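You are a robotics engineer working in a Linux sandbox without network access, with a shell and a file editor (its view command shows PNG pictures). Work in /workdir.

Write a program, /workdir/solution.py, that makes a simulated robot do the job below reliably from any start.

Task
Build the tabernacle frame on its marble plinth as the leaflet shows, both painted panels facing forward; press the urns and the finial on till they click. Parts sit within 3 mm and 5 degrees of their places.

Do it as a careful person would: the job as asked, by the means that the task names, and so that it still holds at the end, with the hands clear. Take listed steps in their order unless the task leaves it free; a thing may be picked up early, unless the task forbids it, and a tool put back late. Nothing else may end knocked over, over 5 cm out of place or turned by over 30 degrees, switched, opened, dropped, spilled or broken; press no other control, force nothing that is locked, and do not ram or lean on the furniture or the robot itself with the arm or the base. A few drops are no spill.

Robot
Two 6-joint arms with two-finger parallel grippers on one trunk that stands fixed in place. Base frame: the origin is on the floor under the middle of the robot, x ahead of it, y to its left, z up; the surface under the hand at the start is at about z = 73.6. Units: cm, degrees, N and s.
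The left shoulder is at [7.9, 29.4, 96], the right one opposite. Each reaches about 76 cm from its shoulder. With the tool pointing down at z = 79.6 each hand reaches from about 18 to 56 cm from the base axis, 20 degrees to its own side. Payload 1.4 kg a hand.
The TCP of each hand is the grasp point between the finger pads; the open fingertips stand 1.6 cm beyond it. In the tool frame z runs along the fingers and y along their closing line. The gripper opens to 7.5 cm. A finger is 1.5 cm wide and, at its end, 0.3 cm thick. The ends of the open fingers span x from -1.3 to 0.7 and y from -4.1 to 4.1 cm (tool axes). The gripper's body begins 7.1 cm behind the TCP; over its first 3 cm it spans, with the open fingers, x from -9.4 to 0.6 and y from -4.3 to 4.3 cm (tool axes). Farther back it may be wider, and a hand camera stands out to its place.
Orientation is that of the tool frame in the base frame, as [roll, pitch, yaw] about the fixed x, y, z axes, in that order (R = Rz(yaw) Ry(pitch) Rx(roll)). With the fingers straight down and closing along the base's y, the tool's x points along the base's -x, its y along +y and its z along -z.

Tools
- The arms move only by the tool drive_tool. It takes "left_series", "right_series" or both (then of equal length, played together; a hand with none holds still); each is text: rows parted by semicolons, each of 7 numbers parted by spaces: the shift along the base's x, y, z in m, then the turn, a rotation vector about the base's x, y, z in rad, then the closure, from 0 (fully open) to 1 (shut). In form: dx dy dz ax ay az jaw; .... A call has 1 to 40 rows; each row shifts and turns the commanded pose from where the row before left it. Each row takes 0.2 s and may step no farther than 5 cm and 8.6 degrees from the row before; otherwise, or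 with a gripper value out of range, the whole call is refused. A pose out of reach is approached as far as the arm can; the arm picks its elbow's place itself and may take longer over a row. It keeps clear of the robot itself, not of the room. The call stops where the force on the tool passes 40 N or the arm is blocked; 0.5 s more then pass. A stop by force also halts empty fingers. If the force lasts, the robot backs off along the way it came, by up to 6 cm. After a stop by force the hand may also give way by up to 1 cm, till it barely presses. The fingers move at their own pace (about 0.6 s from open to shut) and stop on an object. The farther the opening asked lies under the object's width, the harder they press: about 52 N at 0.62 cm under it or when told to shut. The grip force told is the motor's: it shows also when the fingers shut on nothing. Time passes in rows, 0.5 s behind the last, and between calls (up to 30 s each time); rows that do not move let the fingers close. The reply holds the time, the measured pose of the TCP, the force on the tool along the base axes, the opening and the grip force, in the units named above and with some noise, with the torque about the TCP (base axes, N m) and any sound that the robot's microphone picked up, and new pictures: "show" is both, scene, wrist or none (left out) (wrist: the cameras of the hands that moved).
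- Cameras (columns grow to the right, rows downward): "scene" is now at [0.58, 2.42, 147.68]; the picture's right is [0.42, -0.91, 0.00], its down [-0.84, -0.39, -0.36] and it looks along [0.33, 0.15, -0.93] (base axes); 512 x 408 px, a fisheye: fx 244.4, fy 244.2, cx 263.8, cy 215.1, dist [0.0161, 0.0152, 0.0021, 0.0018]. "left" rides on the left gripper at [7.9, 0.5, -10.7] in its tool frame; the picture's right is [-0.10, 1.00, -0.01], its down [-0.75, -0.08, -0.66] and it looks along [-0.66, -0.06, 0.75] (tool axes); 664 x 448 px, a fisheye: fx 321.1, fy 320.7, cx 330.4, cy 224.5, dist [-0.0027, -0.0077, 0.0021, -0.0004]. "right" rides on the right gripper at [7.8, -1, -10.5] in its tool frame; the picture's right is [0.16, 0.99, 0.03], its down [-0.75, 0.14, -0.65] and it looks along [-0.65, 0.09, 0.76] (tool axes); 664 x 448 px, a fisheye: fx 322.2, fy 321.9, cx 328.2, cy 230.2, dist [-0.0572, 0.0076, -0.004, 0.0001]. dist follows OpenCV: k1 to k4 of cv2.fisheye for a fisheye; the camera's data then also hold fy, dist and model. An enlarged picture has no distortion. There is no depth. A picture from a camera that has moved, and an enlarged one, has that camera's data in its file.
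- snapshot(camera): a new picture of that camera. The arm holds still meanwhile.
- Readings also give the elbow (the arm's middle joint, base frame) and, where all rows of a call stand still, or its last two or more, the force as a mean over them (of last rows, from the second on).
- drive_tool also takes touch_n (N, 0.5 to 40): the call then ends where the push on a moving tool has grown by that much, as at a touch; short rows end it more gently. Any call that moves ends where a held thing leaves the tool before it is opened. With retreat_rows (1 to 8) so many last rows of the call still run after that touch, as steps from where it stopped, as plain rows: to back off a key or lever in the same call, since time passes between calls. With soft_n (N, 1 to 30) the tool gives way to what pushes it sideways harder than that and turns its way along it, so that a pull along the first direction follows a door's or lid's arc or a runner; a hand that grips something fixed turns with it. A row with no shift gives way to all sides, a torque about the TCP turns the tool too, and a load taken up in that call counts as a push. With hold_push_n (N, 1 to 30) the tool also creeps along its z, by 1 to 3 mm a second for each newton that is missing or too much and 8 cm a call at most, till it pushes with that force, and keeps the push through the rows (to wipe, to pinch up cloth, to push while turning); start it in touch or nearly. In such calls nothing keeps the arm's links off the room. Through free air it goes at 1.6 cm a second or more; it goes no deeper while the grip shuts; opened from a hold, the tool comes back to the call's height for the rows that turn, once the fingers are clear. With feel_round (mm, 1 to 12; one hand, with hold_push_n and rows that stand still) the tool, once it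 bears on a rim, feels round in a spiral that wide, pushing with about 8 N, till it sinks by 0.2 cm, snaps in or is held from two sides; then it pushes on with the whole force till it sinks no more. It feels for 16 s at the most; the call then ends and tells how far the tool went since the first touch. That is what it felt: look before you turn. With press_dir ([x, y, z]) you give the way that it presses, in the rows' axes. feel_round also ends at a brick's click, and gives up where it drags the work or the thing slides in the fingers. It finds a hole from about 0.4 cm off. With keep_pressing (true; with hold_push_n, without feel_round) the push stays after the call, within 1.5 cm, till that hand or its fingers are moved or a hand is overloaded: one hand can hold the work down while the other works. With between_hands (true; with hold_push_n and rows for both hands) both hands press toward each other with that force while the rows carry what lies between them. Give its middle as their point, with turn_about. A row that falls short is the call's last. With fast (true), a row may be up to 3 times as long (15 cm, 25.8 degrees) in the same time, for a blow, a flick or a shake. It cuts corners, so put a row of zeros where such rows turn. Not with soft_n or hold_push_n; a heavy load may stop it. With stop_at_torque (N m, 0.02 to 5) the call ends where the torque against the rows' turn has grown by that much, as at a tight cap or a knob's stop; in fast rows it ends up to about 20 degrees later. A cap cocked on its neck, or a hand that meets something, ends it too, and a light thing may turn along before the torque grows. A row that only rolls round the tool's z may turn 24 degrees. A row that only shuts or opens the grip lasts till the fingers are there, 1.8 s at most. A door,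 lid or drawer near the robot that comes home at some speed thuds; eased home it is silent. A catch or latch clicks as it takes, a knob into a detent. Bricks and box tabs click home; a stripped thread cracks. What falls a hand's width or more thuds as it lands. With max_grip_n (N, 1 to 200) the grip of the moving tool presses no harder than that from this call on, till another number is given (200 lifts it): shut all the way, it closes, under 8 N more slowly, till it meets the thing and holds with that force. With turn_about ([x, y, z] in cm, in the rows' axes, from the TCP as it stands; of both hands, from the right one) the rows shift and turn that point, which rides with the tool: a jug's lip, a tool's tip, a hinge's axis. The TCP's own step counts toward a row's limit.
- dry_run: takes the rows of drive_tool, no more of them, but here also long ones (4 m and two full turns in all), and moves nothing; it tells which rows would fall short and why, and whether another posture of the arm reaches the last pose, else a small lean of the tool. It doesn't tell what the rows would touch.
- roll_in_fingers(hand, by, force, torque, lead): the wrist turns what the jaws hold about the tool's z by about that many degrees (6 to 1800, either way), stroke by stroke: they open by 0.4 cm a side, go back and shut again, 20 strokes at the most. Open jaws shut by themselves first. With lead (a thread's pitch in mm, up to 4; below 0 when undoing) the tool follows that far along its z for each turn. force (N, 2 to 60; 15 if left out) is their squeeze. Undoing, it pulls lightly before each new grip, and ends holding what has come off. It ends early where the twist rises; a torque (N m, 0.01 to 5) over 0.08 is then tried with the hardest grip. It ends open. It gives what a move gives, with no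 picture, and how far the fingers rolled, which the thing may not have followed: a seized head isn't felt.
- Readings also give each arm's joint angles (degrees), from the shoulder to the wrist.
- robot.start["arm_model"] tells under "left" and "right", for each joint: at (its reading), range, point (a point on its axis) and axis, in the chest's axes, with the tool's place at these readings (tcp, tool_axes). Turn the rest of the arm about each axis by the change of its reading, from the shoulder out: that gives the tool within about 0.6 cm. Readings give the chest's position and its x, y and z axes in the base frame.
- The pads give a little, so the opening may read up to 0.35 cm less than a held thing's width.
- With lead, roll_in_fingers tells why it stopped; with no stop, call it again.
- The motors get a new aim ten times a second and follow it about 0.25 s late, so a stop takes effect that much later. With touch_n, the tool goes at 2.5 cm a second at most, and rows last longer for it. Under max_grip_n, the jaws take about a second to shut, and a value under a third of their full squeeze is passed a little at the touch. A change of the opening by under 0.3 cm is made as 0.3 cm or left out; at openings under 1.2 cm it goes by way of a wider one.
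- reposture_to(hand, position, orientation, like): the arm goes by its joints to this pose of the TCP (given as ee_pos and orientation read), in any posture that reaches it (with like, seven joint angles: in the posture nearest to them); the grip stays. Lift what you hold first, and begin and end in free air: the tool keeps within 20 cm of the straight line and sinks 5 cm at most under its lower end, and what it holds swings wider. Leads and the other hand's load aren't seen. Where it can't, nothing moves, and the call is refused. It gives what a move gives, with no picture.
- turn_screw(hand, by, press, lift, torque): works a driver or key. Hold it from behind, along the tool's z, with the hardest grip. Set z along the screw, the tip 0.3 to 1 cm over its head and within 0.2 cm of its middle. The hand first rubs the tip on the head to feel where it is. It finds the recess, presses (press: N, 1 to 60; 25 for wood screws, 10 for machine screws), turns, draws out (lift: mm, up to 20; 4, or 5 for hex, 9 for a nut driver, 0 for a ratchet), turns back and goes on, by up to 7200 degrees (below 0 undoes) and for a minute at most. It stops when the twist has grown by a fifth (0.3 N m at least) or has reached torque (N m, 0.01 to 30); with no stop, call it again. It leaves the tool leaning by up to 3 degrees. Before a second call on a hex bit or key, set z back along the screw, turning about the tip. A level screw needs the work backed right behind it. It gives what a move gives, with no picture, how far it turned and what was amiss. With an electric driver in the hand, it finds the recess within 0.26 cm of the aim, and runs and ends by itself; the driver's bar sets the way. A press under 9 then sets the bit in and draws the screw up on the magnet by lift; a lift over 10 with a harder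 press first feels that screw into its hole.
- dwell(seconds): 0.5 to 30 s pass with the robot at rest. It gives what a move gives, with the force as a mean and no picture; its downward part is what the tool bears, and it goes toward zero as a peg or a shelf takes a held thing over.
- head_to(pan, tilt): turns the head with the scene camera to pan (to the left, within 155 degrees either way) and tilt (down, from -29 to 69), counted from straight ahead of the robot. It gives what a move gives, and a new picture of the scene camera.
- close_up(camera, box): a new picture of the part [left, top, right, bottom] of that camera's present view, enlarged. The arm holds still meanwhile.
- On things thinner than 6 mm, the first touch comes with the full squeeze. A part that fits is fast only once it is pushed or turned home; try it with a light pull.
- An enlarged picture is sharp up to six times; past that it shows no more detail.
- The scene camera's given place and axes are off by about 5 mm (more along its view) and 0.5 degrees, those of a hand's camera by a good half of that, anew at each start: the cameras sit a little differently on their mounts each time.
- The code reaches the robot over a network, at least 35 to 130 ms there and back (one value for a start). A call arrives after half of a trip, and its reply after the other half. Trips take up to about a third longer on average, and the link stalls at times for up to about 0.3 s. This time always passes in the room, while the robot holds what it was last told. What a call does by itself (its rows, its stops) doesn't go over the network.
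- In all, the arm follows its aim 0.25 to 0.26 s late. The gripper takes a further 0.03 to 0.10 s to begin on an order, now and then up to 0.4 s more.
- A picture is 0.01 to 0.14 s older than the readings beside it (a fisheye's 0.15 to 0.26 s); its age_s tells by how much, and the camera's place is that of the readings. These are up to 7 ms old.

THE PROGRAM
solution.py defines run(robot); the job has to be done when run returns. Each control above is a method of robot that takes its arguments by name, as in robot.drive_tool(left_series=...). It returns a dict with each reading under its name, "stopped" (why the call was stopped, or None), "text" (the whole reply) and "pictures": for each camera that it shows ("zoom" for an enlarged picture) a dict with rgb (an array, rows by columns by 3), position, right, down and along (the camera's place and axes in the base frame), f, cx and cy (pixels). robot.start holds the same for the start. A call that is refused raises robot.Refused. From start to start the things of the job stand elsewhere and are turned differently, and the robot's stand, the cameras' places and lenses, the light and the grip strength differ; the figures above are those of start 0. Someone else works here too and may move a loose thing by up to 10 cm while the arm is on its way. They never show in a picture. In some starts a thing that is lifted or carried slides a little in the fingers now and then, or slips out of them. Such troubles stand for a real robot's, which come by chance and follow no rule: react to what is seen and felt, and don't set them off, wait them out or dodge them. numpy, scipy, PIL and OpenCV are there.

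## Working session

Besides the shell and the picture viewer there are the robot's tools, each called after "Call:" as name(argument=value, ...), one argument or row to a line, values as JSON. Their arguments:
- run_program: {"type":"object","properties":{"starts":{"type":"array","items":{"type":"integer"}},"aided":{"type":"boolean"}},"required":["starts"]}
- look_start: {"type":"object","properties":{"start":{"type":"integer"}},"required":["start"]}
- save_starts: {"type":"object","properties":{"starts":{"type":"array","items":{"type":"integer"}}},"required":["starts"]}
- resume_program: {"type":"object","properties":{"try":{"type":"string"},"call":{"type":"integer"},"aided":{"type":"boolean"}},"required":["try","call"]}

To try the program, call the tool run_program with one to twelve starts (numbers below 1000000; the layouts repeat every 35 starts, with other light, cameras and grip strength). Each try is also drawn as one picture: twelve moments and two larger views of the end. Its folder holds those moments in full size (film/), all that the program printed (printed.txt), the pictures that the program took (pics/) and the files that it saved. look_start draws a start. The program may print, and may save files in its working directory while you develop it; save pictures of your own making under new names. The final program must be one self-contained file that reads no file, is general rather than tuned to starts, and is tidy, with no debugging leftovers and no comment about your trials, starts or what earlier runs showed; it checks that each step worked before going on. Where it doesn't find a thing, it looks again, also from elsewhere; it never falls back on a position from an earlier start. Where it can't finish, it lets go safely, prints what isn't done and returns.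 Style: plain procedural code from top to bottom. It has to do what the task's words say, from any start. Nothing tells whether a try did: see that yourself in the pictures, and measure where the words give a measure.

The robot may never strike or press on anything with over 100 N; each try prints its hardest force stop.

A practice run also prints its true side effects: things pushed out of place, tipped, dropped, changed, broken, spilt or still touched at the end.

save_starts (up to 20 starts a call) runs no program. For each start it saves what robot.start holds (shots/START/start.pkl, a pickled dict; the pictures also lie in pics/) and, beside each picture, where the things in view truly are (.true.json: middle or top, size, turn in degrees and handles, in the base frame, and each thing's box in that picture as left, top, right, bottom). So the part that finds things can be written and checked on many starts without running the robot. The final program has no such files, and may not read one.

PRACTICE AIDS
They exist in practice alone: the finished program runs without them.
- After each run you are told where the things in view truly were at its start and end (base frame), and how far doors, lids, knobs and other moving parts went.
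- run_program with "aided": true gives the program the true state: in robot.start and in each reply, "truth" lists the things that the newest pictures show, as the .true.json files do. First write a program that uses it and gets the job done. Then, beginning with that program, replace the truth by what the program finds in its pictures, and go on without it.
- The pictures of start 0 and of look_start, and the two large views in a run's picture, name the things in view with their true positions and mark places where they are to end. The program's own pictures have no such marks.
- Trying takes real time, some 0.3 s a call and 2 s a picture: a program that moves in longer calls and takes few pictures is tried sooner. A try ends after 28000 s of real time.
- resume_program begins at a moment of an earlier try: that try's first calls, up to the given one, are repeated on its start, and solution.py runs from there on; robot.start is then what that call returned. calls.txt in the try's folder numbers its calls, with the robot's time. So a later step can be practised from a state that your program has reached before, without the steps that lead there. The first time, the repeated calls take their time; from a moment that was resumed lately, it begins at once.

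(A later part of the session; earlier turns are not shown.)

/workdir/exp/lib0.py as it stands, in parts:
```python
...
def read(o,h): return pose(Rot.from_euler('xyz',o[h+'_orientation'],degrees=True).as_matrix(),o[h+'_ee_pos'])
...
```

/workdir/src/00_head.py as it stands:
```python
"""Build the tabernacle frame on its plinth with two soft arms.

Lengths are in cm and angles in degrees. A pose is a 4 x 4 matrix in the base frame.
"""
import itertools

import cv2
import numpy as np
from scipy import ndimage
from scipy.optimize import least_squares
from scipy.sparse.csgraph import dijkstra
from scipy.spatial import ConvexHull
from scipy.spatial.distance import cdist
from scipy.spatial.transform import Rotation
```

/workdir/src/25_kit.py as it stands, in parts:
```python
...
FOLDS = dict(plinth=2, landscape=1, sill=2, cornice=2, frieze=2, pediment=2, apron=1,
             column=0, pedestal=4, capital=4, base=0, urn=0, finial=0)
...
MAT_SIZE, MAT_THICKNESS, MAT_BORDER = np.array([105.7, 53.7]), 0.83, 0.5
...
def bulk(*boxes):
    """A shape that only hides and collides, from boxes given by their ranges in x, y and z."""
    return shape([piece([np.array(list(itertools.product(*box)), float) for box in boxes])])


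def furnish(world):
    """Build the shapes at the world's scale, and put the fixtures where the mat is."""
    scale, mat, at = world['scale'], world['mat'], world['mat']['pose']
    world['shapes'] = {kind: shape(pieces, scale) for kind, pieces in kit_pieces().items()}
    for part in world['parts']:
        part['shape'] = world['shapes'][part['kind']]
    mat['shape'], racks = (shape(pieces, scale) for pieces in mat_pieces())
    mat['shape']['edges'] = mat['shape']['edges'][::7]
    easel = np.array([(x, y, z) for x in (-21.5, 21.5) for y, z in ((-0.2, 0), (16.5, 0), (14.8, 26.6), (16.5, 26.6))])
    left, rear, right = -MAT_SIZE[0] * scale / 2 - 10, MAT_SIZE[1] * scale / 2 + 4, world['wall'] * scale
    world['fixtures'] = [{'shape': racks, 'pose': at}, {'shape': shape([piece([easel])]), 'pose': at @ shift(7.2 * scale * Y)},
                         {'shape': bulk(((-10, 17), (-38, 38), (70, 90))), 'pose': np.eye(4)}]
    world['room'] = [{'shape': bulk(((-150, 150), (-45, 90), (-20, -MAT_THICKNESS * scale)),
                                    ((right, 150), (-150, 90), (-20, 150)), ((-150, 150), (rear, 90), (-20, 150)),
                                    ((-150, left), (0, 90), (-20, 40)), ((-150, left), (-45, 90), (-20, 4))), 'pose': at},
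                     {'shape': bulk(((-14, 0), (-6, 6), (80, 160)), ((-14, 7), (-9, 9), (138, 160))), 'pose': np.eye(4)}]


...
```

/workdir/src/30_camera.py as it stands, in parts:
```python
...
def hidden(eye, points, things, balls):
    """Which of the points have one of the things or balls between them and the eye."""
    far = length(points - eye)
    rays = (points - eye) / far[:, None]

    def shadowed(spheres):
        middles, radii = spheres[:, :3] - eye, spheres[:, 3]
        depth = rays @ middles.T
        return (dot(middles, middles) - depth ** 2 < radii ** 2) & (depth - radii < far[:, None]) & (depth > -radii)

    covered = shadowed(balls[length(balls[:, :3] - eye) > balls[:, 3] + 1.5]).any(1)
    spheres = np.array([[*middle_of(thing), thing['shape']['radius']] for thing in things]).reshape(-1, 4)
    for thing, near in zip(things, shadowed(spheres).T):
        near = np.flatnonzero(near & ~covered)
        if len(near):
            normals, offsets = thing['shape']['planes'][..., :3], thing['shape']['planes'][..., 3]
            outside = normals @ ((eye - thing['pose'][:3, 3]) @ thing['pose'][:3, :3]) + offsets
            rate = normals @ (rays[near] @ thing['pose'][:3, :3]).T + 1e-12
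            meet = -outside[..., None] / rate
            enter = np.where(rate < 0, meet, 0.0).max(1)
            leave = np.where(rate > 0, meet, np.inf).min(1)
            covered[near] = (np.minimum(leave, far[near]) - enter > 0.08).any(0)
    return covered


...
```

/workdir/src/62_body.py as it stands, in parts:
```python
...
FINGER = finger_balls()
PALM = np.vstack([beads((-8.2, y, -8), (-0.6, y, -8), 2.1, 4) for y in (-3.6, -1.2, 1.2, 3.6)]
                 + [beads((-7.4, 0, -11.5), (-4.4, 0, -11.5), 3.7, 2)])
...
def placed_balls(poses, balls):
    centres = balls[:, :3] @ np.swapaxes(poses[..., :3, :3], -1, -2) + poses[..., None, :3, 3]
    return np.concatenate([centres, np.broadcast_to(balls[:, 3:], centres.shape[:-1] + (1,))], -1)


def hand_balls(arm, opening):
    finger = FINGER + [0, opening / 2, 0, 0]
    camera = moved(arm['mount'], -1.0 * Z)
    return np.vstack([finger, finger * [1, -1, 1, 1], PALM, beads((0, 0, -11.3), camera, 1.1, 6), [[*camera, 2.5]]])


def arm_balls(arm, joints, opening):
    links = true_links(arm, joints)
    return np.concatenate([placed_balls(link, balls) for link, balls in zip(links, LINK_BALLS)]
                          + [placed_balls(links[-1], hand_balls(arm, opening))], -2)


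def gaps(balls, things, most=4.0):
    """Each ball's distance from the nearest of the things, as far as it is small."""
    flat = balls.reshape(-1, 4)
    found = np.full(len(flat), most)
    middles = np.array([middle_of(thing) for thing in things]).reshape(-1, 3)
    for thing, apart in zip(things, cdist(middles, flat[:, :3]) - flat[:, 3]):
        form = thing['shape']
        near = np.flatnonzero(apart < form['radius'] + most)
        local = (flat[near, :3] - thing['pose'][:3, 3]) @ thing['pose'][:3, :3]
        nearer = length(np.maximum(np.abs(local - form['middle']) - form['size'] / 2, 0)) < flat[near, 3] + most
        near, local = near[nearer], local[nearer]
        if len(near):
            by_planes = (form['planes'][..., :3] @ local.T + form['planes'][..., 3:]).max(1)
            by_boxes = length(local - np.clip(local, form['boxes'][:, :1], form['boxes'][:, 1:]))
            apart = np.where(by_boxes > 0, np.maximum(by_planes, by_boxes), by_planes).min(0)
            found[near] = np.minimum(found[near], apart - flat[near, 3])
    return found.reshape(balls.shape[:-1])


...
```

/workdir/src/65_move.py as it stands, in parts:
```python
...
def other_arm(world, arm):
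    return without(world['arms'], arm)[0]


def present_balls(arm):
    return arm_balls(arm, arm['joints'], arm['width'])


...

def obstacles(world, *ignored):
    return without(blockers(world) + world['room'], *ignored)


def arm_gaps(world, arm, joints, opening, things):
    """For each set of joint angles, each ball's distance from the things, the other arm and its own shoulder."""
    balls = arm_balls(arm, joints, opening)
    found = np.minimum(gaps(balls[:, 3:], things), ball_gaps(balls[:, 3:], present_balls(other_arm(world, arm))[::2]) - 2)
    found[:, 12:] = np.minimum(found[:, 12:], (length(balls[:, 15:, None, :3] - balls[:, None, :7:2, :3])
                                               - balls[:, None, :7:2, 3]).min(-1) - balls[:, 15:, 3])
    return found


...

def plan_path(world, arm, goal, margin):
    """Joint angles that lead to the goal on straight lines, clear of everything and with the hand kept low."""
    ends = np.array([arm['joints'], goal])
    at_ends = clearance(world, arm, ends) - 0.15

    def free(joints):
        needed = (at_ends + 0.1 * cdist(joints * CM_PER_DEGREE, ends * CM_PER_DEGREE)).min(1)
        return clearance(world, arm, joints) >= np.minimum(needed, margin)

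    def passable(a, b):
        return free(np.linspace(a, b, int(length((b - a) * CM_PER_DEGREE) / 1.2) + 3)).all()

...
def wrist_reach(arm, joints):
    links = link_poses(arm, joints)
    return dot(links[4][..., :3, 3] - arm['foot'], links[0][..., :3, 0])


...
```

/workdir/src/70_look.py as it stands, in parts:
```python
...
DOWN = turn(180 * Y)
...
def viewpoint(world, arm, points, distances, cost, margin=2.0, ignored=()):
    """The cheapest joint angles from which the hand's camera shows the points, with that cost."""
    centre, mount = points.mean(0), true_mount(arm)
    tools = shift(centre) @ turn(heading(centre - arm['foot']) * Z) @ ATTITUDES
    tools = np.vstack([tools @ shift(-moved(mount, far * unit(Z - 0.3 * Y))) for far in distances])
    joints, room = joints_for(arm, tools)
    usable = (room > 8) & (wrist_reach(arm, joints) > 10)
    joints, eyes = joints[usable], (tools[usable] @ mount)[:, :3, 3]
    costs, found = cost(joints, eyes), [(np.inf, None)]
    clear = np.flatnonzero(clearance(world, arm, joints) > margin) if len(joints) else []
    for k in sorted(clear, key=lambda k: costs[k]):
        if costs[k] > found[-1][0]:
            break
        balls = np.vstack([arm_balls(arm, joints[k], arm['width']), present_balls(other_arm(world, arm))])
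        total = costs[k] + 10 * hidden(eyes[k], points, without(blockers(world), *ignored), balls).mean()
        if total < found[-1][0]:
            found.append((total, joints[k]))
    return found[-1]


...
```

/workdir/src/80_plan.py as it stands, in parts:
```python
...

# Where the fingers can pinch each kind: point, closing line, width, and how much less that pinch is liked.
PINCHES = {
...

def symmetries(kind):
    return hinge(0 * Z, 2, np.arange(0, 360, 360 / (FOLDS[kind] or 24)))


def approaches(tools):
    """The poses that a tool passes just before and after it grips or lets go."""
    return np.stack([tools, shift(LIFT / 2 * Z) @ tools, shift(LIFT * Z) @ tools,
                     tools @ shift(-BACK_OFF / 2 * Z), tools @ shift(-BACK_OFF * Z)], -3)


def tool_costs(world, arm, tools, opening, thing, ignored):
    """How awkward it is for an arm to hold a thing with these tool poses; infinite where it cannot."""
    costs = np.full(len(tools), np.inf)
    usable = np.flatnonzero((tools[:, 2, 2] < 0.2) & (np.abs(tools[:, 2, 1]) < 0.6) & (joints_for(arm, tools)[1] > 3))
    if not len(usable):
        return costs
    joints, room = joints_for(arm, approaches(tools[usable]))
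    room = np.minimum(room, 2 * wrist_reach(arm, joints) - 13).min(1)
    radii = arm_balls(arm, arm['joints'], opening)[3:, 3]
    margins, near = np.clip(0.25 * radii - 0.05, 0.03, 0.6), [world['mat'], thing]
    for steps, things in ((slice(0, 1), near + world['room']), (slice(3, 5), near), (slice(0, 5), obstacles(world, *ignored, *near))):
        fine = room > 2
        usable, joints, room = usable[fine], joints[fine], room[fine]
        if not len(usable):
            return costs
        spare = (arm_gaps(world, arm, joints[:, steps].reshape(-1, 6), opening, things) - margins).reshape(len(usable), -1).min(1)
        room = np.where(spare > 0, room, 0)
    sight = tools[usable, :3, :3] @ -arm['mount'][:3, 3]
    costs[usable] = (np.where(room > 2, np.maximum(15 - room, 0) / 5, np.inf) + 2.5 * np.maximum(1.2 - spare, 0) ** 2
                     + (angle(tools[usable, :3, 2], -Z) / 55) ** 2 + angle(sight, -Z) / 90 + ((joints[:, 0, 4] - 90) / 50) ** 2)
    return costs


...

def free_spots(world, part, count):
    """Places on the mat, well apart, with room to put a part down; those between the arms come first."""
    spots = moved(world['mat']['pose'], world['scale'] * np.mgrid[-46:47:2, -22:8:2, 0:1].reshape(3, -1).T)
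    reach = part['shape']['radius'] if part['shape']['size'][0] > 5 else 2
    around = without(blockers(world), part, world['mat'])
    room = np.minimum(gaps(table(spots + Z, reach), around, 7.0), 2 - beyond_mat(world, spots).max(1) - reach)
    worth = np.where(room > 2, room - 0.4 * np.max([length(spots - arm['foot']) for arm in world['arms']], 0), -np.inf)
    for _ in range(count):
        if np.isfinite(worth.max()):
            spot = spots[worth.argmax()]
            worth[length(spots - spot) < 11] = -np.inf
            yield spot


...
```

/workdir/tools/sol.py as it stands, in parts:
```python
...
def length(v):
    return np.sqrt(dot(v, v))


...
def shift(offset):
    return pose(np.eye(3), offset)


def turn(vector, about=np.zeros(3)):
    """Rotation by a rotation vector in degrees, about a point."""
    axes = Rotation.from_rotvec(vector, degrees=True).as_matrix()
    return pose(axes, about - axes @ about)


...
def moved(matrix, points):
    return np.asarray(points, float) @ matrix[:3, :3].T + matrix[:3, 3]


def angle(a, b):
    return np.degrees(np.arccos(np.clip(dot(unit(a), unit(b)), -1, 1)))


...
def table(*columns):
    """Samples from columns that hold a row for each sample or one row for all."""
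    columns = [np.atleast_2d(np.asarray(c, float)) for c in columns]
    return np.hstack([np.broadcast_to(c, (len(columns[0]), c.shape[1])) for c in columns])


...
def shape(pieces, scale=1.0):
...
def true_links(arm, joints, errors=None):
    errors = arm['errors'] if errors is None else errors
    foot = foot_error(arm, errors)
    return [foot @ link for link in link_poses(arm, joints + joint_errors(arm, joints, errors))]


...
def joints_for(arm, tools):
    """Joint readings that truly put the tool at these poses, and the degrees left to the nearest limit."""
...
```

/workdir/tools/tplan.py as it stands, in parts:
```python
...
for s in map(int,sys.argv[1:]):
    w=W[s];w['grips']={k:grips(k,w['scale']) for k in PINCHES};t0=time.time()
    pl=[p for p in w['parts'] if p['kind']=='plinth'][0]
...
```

```bash
cd /workdir && python - <<'EOF'
s=open('src/62_body.py').read()
a=s.index("def gaps(")
s=s[:a]+'''def gaps(balls, things, most):
    """Each ball's distance from the nearest of the things, or the given most if that is less."""
    centres, radii = np.ascontiguousarray(balls.reshape(-1, 4)[:, :3].T), balls[..., 3].ravel()
    found = np.full(len(radii), float(most))
    low, high = centres - radii - most, centres + radii + most
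    for thing in things:
        form, corners = thing['shape'], moved(thing['pose'], thing['shape']['corners'])
        overlap = (low < corners.max(0)[:, None]) & (high > corners.min(0)[:, None])
        near = np.flatnonzero(overlap[0] & overlap[1] & overlap[2])
        local = thing['pose'][:3, :3].T @ (centres[:, near] - thing['pose'][:3, 3:])
        for planes, box in zip(form['planes'], form['boxes'][..., None]) if len(near) else ():
            apart = np.sqrt((np.maximum(np.maximum(box[0] - local, local - box[1]), 0) ** 2).sum(0))
            nearer = np.flatnonzero(apart - radii[near] < found[near])
            by_planes = (planes[:, :3] @ local[:, nearer] + planes[:, 3:]).max(0)
            apart = np.where(by_planes > 0, np.maximum(by_planes, apart[nearer]), by_planes)
            found[near[nearer]] = np.minimum(found[near[nearer]], apart - radii[near[nearer]])
    return found.reshape(balls.shape[:-1])


def ball_gaps(balls, others, most):
    flat = balls.reshape(-1, 4)
    apart, nearest = cKDTree(others[:, :3]).query(flat[:, :3], distance_upper_bound=most + 11)
    return np.minimum(apart - np.append(others[:, 3], 0)[nearest] - flat[:, 3], most).reshape(balls.shape[:-1])
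'''
open('src/62_body.py','w').write(s)
s=open('src/00_head.py').read()
s=s.replace("import ConvexHull","import ConvexHull, cKDTree")
open('src/00_head.py','w').write(s)
s=open('src/65_move.py').read()
a=s.index("def arm_gaps(");b=s.index("def plan_path")
s=s[:a]+'''def arm_gaps(arm, balls, things, most):
    """The distance of each ball beyond the shoulder from the things; the camera's also from its own arm."""
    found = gaps(balls[:, 3:], things, most)
    to_camera = length(balls[:, :15, :3] - balls[:, -1:, :3]) - balls[:, :15, 3] - balls[:, -1:, 3]
    found[:, -1] = np.minimum(found[:, -1], to_camera.min(1))
    return found


def clearance(world, arm, joints, most):
    held = arm['held']
    balls = arm_balls(arm, joints, max(arm['width'], arm['opening']))
    if held:
        points = np.vstack([held['shape']['edges'][::5, :3], held['shape']['skin'][::13, :3]])
        load = placed_balls(true_links(arm, joints)[-1] @ held['in_hand'], table(points, 0.1))
        balls = np.concatenate([balls[:, :-1], load, balls[:, -1:]], 1)
    return np.minimum(arm_gaps(arm, balls, obstacles(world, held), most).min(1),
                      ball_gaps(balls, present_balls(other_arm(world, arm)), most + 2).min(1) - 2)


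'''+s[b:]
s=s.replace("clearance(world, arm, ends) - 0.15","clearance(world, arm, ends, margin + 1) - 0.15").replace("return clearance(world, arm, joints) >=","return clearance(world, arm, joints, margin + 0.1) >=")
s=s.replace("def obstacles(world, *ignored):","def obstacles(world, *ignored):")
open('src/65_move.py','w').write(s)
s=open('src/70_look.py').read()
s=s.replace("""    clear = np.flatnonzero(clearance(world, arm, joints) > margin) if len(joints) else []
    for k in sorted(clear, key=lambda k: costs[k]):
        if costs[k] > found[-1][0]:
            break
""","""    for k in np.argsort(costs):
        if costs[k] > found[-1][0]:
            break
""")
s=s.replace("        if total < found[-1][0]:","        if total < found[-1][0] and clearance(world, arm, joints[[k]], margin + 1) > margin:")
open('src/70_look.py','w').write(s)
s=open('src/30_camera.py').read()
s=s.replace("covered = shadowed(balls[length(balls[:, :3] - eye) > balls[:, 3] + 1.5]).any(1)","covered = shadowed(balls[length(balls[:, :3] - eye) > balls[:, 3] + 1.5] + [0, 0, 0, 0.2]).any(1)")
open('src/30_camera.py','w').write(s)
s=open('src/80_plan.py').read()
a=s.index("# Where the fingers");b=s.index("def symmetries")
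s=s[:a]+'''# Where the fingers can pinch each kind along its y: x, z, width, and how much less that pinch is liked.
PINCHES = {
    'apron': [(x, 2.5, 0.8, abs(x) / 3) for x in (0, -3, 3)],
    'landscape': [(x, z, 1, abs(x) / 3) for x, z in ((0, 11.7), (-3.8, 11.7), (3.8, 11.7), (-3.8, 8), (3.8, 8))],
    'sill': [(x, 0.6, 5.2, x / 2) for x in (0, 3, 6)],
    'cornice': [(x, 0.55, 5.6, x / 2) for x in (0, 3, 6)],
    'frieze': [(x, 1.2, 3.8, x / 2) for x in (0, 3, 6)],
    'pediment': [(0, 1.9, 2.4, 0), (2.5, 1.5, 2.4, 1)],
    'column': [(0, z, 2.12 - 0.03 * z, abs(z - 6) / 4) for z in (8, 6, 3.5)],
    'pedestal': [(0, 1.9, 3.8, 0)],
    'capital': [(0, 1.2, 3, 0)],
    'base': [(0, 0.6, 3.04, 0)],
    'urn': [(0, 2.2, 2.38, 0)],
    'finial': [(0, 1.4, 2, 0)],
}
FINGER_ROOM, BACK_OFF, LIFT = 1.4, 4.5, 3.5


def grips(kind, form, scale):
    """Tool poses in a part's frame, with their widths and costs."""
    found = []
    for (x, z, width, cost), flip, slope, short in itertools.product(PINCHES[kind], (0, 180), range(-180, 180, 10), (0, 0.7, 1.25)):
        if (flip and x == 0 and FOLDS[kind] != 1) or (z < 1 and short < 1):
            continue
        tool = shift([x * scale, 0, z * scale]) @ turn(flip * Z) @ turn(slope * Y) @ DOWN @ shift(-short * Z)
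        finger = placed_balls(tool, FINGER)
        too_low = max(0.15 - (finger[:, 2] - finger[:, 3]).min(), 0) if abs(slope) <= 50 else 0
        if too_low < 0.45 and gaps(placed_balls(tool, PALM), [{'shape': form, 'pose': np.eye(4)}], 1).min() > 0.3:
            found.append((shift(too_low * Z) @ tool, width * scale, cost + (short + too_low) ** 2 * min(z, 1) ** 2))
    return [np.array(column) for column in zip(*found)]


'''+s[b:]
a=s.index("def tool_costs");b=s.index("def free_spots")
s=s[:a]+'''def tool_costs(arm, tools, opening, things, floor):
    """How awkward these tool poses are for an arm to grip or let go in; infinite where it cannot."""
    costs = np.full(len(tools), np.inf)
    hand = hand_balls(arm, opening)
    above_floor = (tools[:, 2, :3] @ hand[:, :3].T + tools[:, 2, 3:] - 1.2 * hand[:, 3]).min(1) > floor
    usable = np.flatnonzero(above_floor & (tools[:, 2, 2] < 0.2) & (np.abs(tools[:, 2, 1]) < 0.6))
    usable = usable[joints_for(arm, tools[usable])[1] > 2]
    joints, room = joints_for(arm, approaches(tools[usable]))
    room = np.minimum(room, 2 * wrist_reach(arm, joints) - 13).min(1)
    usable, joints, room = usable[room > 2], joints[room > 2], room[room > 2]
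    if len(usable):
        balls = arm_balls(arm, joints.reshape(-1, 6), opening)
        spare = arm_gaps(arm, balls, things, 1.8) - np.clip(0.25 * balls[:, 3:, 3], 0.1, 0.6)
        spare = spare.reshape(len(usable), -1).min(1)
        sight = tools[usable, :3, :3] @ -arm['mount'][:3, 3]
        costs[usable] = (np.where(spare > 0, 2.5 * np.maximum(1.2 - spare, 0) ** 2, np.inf) + np.maximum(15 - room, 0) / 5
                         + (angle(tools[usable, :3, 2], -Z) / 55) ** 2 + angle(sight, -Z) / 90
                         + ((joints[:, 0, 4] - 90) / 50) ** 2 + 6 * np.abs(tools[usable, 2, 1]))
    return costs


def grip_table(world, kind, at, ignored):
    """For each arm and grip, its cost on a part in this pose, and the tool pose that has it."""
    tools, widths, _ = world['grips'][kind]
    tools = (at @ symmetries(kind))[:, None] @ tools
    floor = min(world['mat']['pose'][2, 3], moved(at, world['shapes'][kind]['corners'])[:, 2].min())
    things = obstacles(world, *ignored, *[world['mat']] * int(floor > world['mat']['pose'][2, 3] - 0.1), world['table'])
    costs = [tool_costs(arm, tools.reshape(-1, 4, 4), widths.max() + FINGER_ROOM, things, floor).reshape(tools.shape[:2])
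             for arm in world['arms']]
    return np.min(costs, 1), tools[np.argmin(costs, 1), np.arange(tools.shape[1])]


'''+s[b:]
open('src/80_plan.py','w').write(s)
s=open('src/25_kit.py').read()
s=s.replace("""    world['room'] = [{'shape': bulk(((-150, 150), (-45, 90), (-20, -MAT_THICKNESS * scale)),
                                    ((right, 150), (-150, 90), (-20, 150)), ((-150, 150), (rear, 90), (-20, 150)),
                                    ((-150, left), (0, 90), (-20, 40)), ((-150, left), (-45, 90), (-20, 4))), 'pose': at},
                     {'shape': bulk(((-14, 0), (-6, 6), (80, 160)), ((-14, 7), (-9, 9), (138, 160))), 'pose': np.eye(4)}]
""","""    world['table'] = {'shape': bulk(((-150, 150), (-45, 90), (-20, -MAT_THICKNESS * scale))), 'pose': at}
    beyond = [((right, 150), (-120, 60), (-20, 150)), ((-100, 100), (rear, 90), (-20, 150)),
              ((-150, left), (0, 60), (-20, 40)), ((-150, left), (-45, 0), (-20, 4))]
    mast = {'shape': bulk(((-14, 0), (-6, 6), (80, 160)), ((-14, 7), (-9, 9), (138, 160))), 'pose': np.eye(4)}
    world['room'] = [world['table'], mast] + [{'shape': bulk(box), 'pose': at} for box in beyond]
""")
open('src/25_kit.py','w').write(s)
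s=open('tools/tplan.py').read()
s=s.replace("w['grips']={k:grips(k,w['scale'])","furnish(w);w['grips']={k:grips(k,w['shapes'][k],w['scale'])")
open('tools/tplan.py','w').write(s)
EOF
cat > tools/allplan.sh <<'EOF'
cd /workdir; export OMP_NUM_THREADS=1 OPENBLAS_NUM_THREADS=1; (python tools/tplan.py $(seq 0 17) > /tmp/a.txt &  sleep 3; python tools/tplan.py $(seq 18 34) > /tmp/b.txt; wait); cat /tmp/a.txt /tmp/b.txt
EOF
bash tools/allplan.sh
```

```text
 0 [37. 19.] -163: l3 l2 r+9 l2 l5 r5 l2 r2 r+8 r+11 r4 l2 l2 pediment-PICK - l11 - 2s
 1 [38. 20.]  -75: l2 l2 r4 l2 l4 base-PICK l2 r3 l5 l4 r6 l3 l2 l4 - r5 - 2s
 2 [37.  8.] -148: l4 l2 pedestal-PICK l1 l5 r5 r2 r1 r2 r+13 - l2 l2 l5 - l9 r+12 3s
 3 [49. -3.] -113: apron-PICK r4 r2 sill-LINK r6 r5 r3 r1 r3 capital-SEAT r2 frieze-LINK l+11 pediment-PICK - l8 - 1s
 4 [40. 11.] -104: l2 l2 r2 l1 l5 l5 l2 r2 r2 l3 r2 l3 l4 pediment-PICK - r+16 - 3s
 5 [39. 22.]  -32: l2 l2 l3 l1 l5 l5 l1 l3 l6 l2 l3 l2 l2 pediment-PICK - r7 - 1s
 6 [45. 10.]  -48: apron-PICK l3 r+15 l1 r6 r6 r2 r2 r+13 l2 l3 l2 l2 pediment-PICK - l5 - 1s
 7 [50. -0.] -106: r+12 l2 r2 l3 r6 r5 r4 r1 r2 capital-SEAT - r5 l+13 l+15 - r5 r4 2s
 8 [48.  6.]  -79: l+18 l2 r3 l2 l5 r5 r3 r1 r5 r+10 r+15 l4 l4 l5 - r+13 - 2s
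 9 [44.  8.] -168: apron-PICK l3 r3 l1 r7 r7 r3 r1 r+12 l3 l2 l2 l2 l6 - r8 - 1s
10 [47. 20.] -103: l2 l2 l2 l1 r+12 base-PICK l3 r3 r6 r+11 r4 frieze-LINK cornice-LINK pediment-LINK - l5 - 2s
11 [38. 30.] -167: l2 l2 l2 l1 l5 r7 l1 l2 l7 r+9 r+11 l2 l2 l3 - l11 - 2s
12 [43. -8.] -103: r4 r3 pedestal-PICK r1 r5 base-PICK r1 r1 landscape-LINK r2 r2 r3 l4 r5 - r+13 - 2s
13 [43.  9.] -178: l10 l2 r3 l1 l5 base-PICK r3 r1 r+13 l3 r3 l2 l2 l4 - r+16 - 2s
14 [42. 20.]  -50: l2 l2 l2 sill-PICK l5 l6 l1 l1 l+15 l2 l+14 l2 l2 pediment-PICK - r+17 - 3s
15 [43. 15.]  -31: apron-PICK l2 l3 l2 l5 r7 r3 r3 r+13 r+9 r+10 l2 l2 l8 - r6 - 2s
16 [39.  4.]  -97: l+9 r4 r4 l1 l4 r5 r2 r1 r2 r3 capital-PICK l3 l4 l3 - l9 - 2s
17 [46. -1.]  -64: r+12 r2 pedestal-PICK l2 l5 r6 r2 r2 r+13 r+9 capital-SEAT l4 l5 l5 - r6 - 2s
18 [40.  6.]  -84: l2 l2 r2 l1 l5 base-PICK r2 r1 r2 l3 r3 l2 l3 l4 - r+15 - 3s
19 [29.  4.]  -87: l4 r4 r4 l1 r5 r5 r1 r1 r1 l1 r2 l2 l2 l3 - urn-PICK - 2s
20 [45. 15.]   -2: apron-PICK r4 r+9 l1 l4 r8 r2 r4 r+10 l2 r+13 l2 cornice-PICK l7 - r+13 - 3s
21 [39.  4.] -107: l4 l3 r2 l1 l5 base-PICK r1 r1 r2 r3 r2 r+12 l3 l6 - r10 - 2s
22 [39. 11.]  -84: l5 l2 r2 l1 l4 r4 l2 r1 r+9 r+9 capital-PICK l2 l3 l6 - r5 - 2s
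23 [54.  8.]  -89: apron-PICK r+9 pedestal-PICK l2 l5 r6 r4 r2 r+19 l5 capital-PICK frieze-LINK cornice-LINK pediment-LINK - r+15 - 3s
24 [46. 15.]  -89: l3 l2 l2 l3 l5 r7 l2 r2 r+10 l2 r5 l2 l3 l4 - r+14 - 3s
25 [49.  8.] -113: r+16 l2 pedestal-PICK l1 l6 r5 l3 r3 r+11 capital-SEAT r3 l+12 cornice-LINK pediment-PICK - r+13 - 3s
26 [46. 19.]  -83: apron-PICK l2 l2 l4 l5 - l1 l2 l+17 l2 r+14 l5 l4 l7 - l4 urn-PICK 2s
27 [47. 14.]  -71: l+10 l2 - l1 l5 l6 l3 r2 landscape-PICK l2 r+11 l3 l4 pediment-PICK - r7 urn-PICK 2s
28 [44. 17.] -108: l2 l2 r3 l1 l6 r9 l2 r1 r4 l5 r4 l4 cornice-LINK l+14 - r+13 - 3s
29 [38. 16.] -162: l2 l4 r+10 l1 l5 l5 l3 r2 r+8 r+10 r5 l2 l5 l3 - r9 - 2s
30 [44.  1.]  -84: r+19 r3 r2 l2 r6 base-PICK r2 r1 r3 l2 l5 l4 l3 pediment-PICK - r11 - 2s
31 [47.  4.] -103: apron-PICK l2 r2 l1 l5 base-PICK r3 r1 landscape-PICK capital-SEAT r3 l6 cornice-LINK pediment-PICK - l9 - 2s
32 [47. -5.]  -87: r+12 r3 r6 r2 r5 r5 r1 r1 r2 l4 r4 l4 l4 pediment-PICK - l6 - 2s
33 [53.  8.]  -93: l+16 l2 r6 l2 l5 r5 l3 r3 r6 capital-SEAT l4 frieze-LINK cornice-LINK pediment-PICK - urn-PICK - 2s
34 [37. 16.]  -70: l4 l3 r2 l2 l5 r5 l3 r2 l5 l2 - l2 l2 l3 - r6 l12 2s
```

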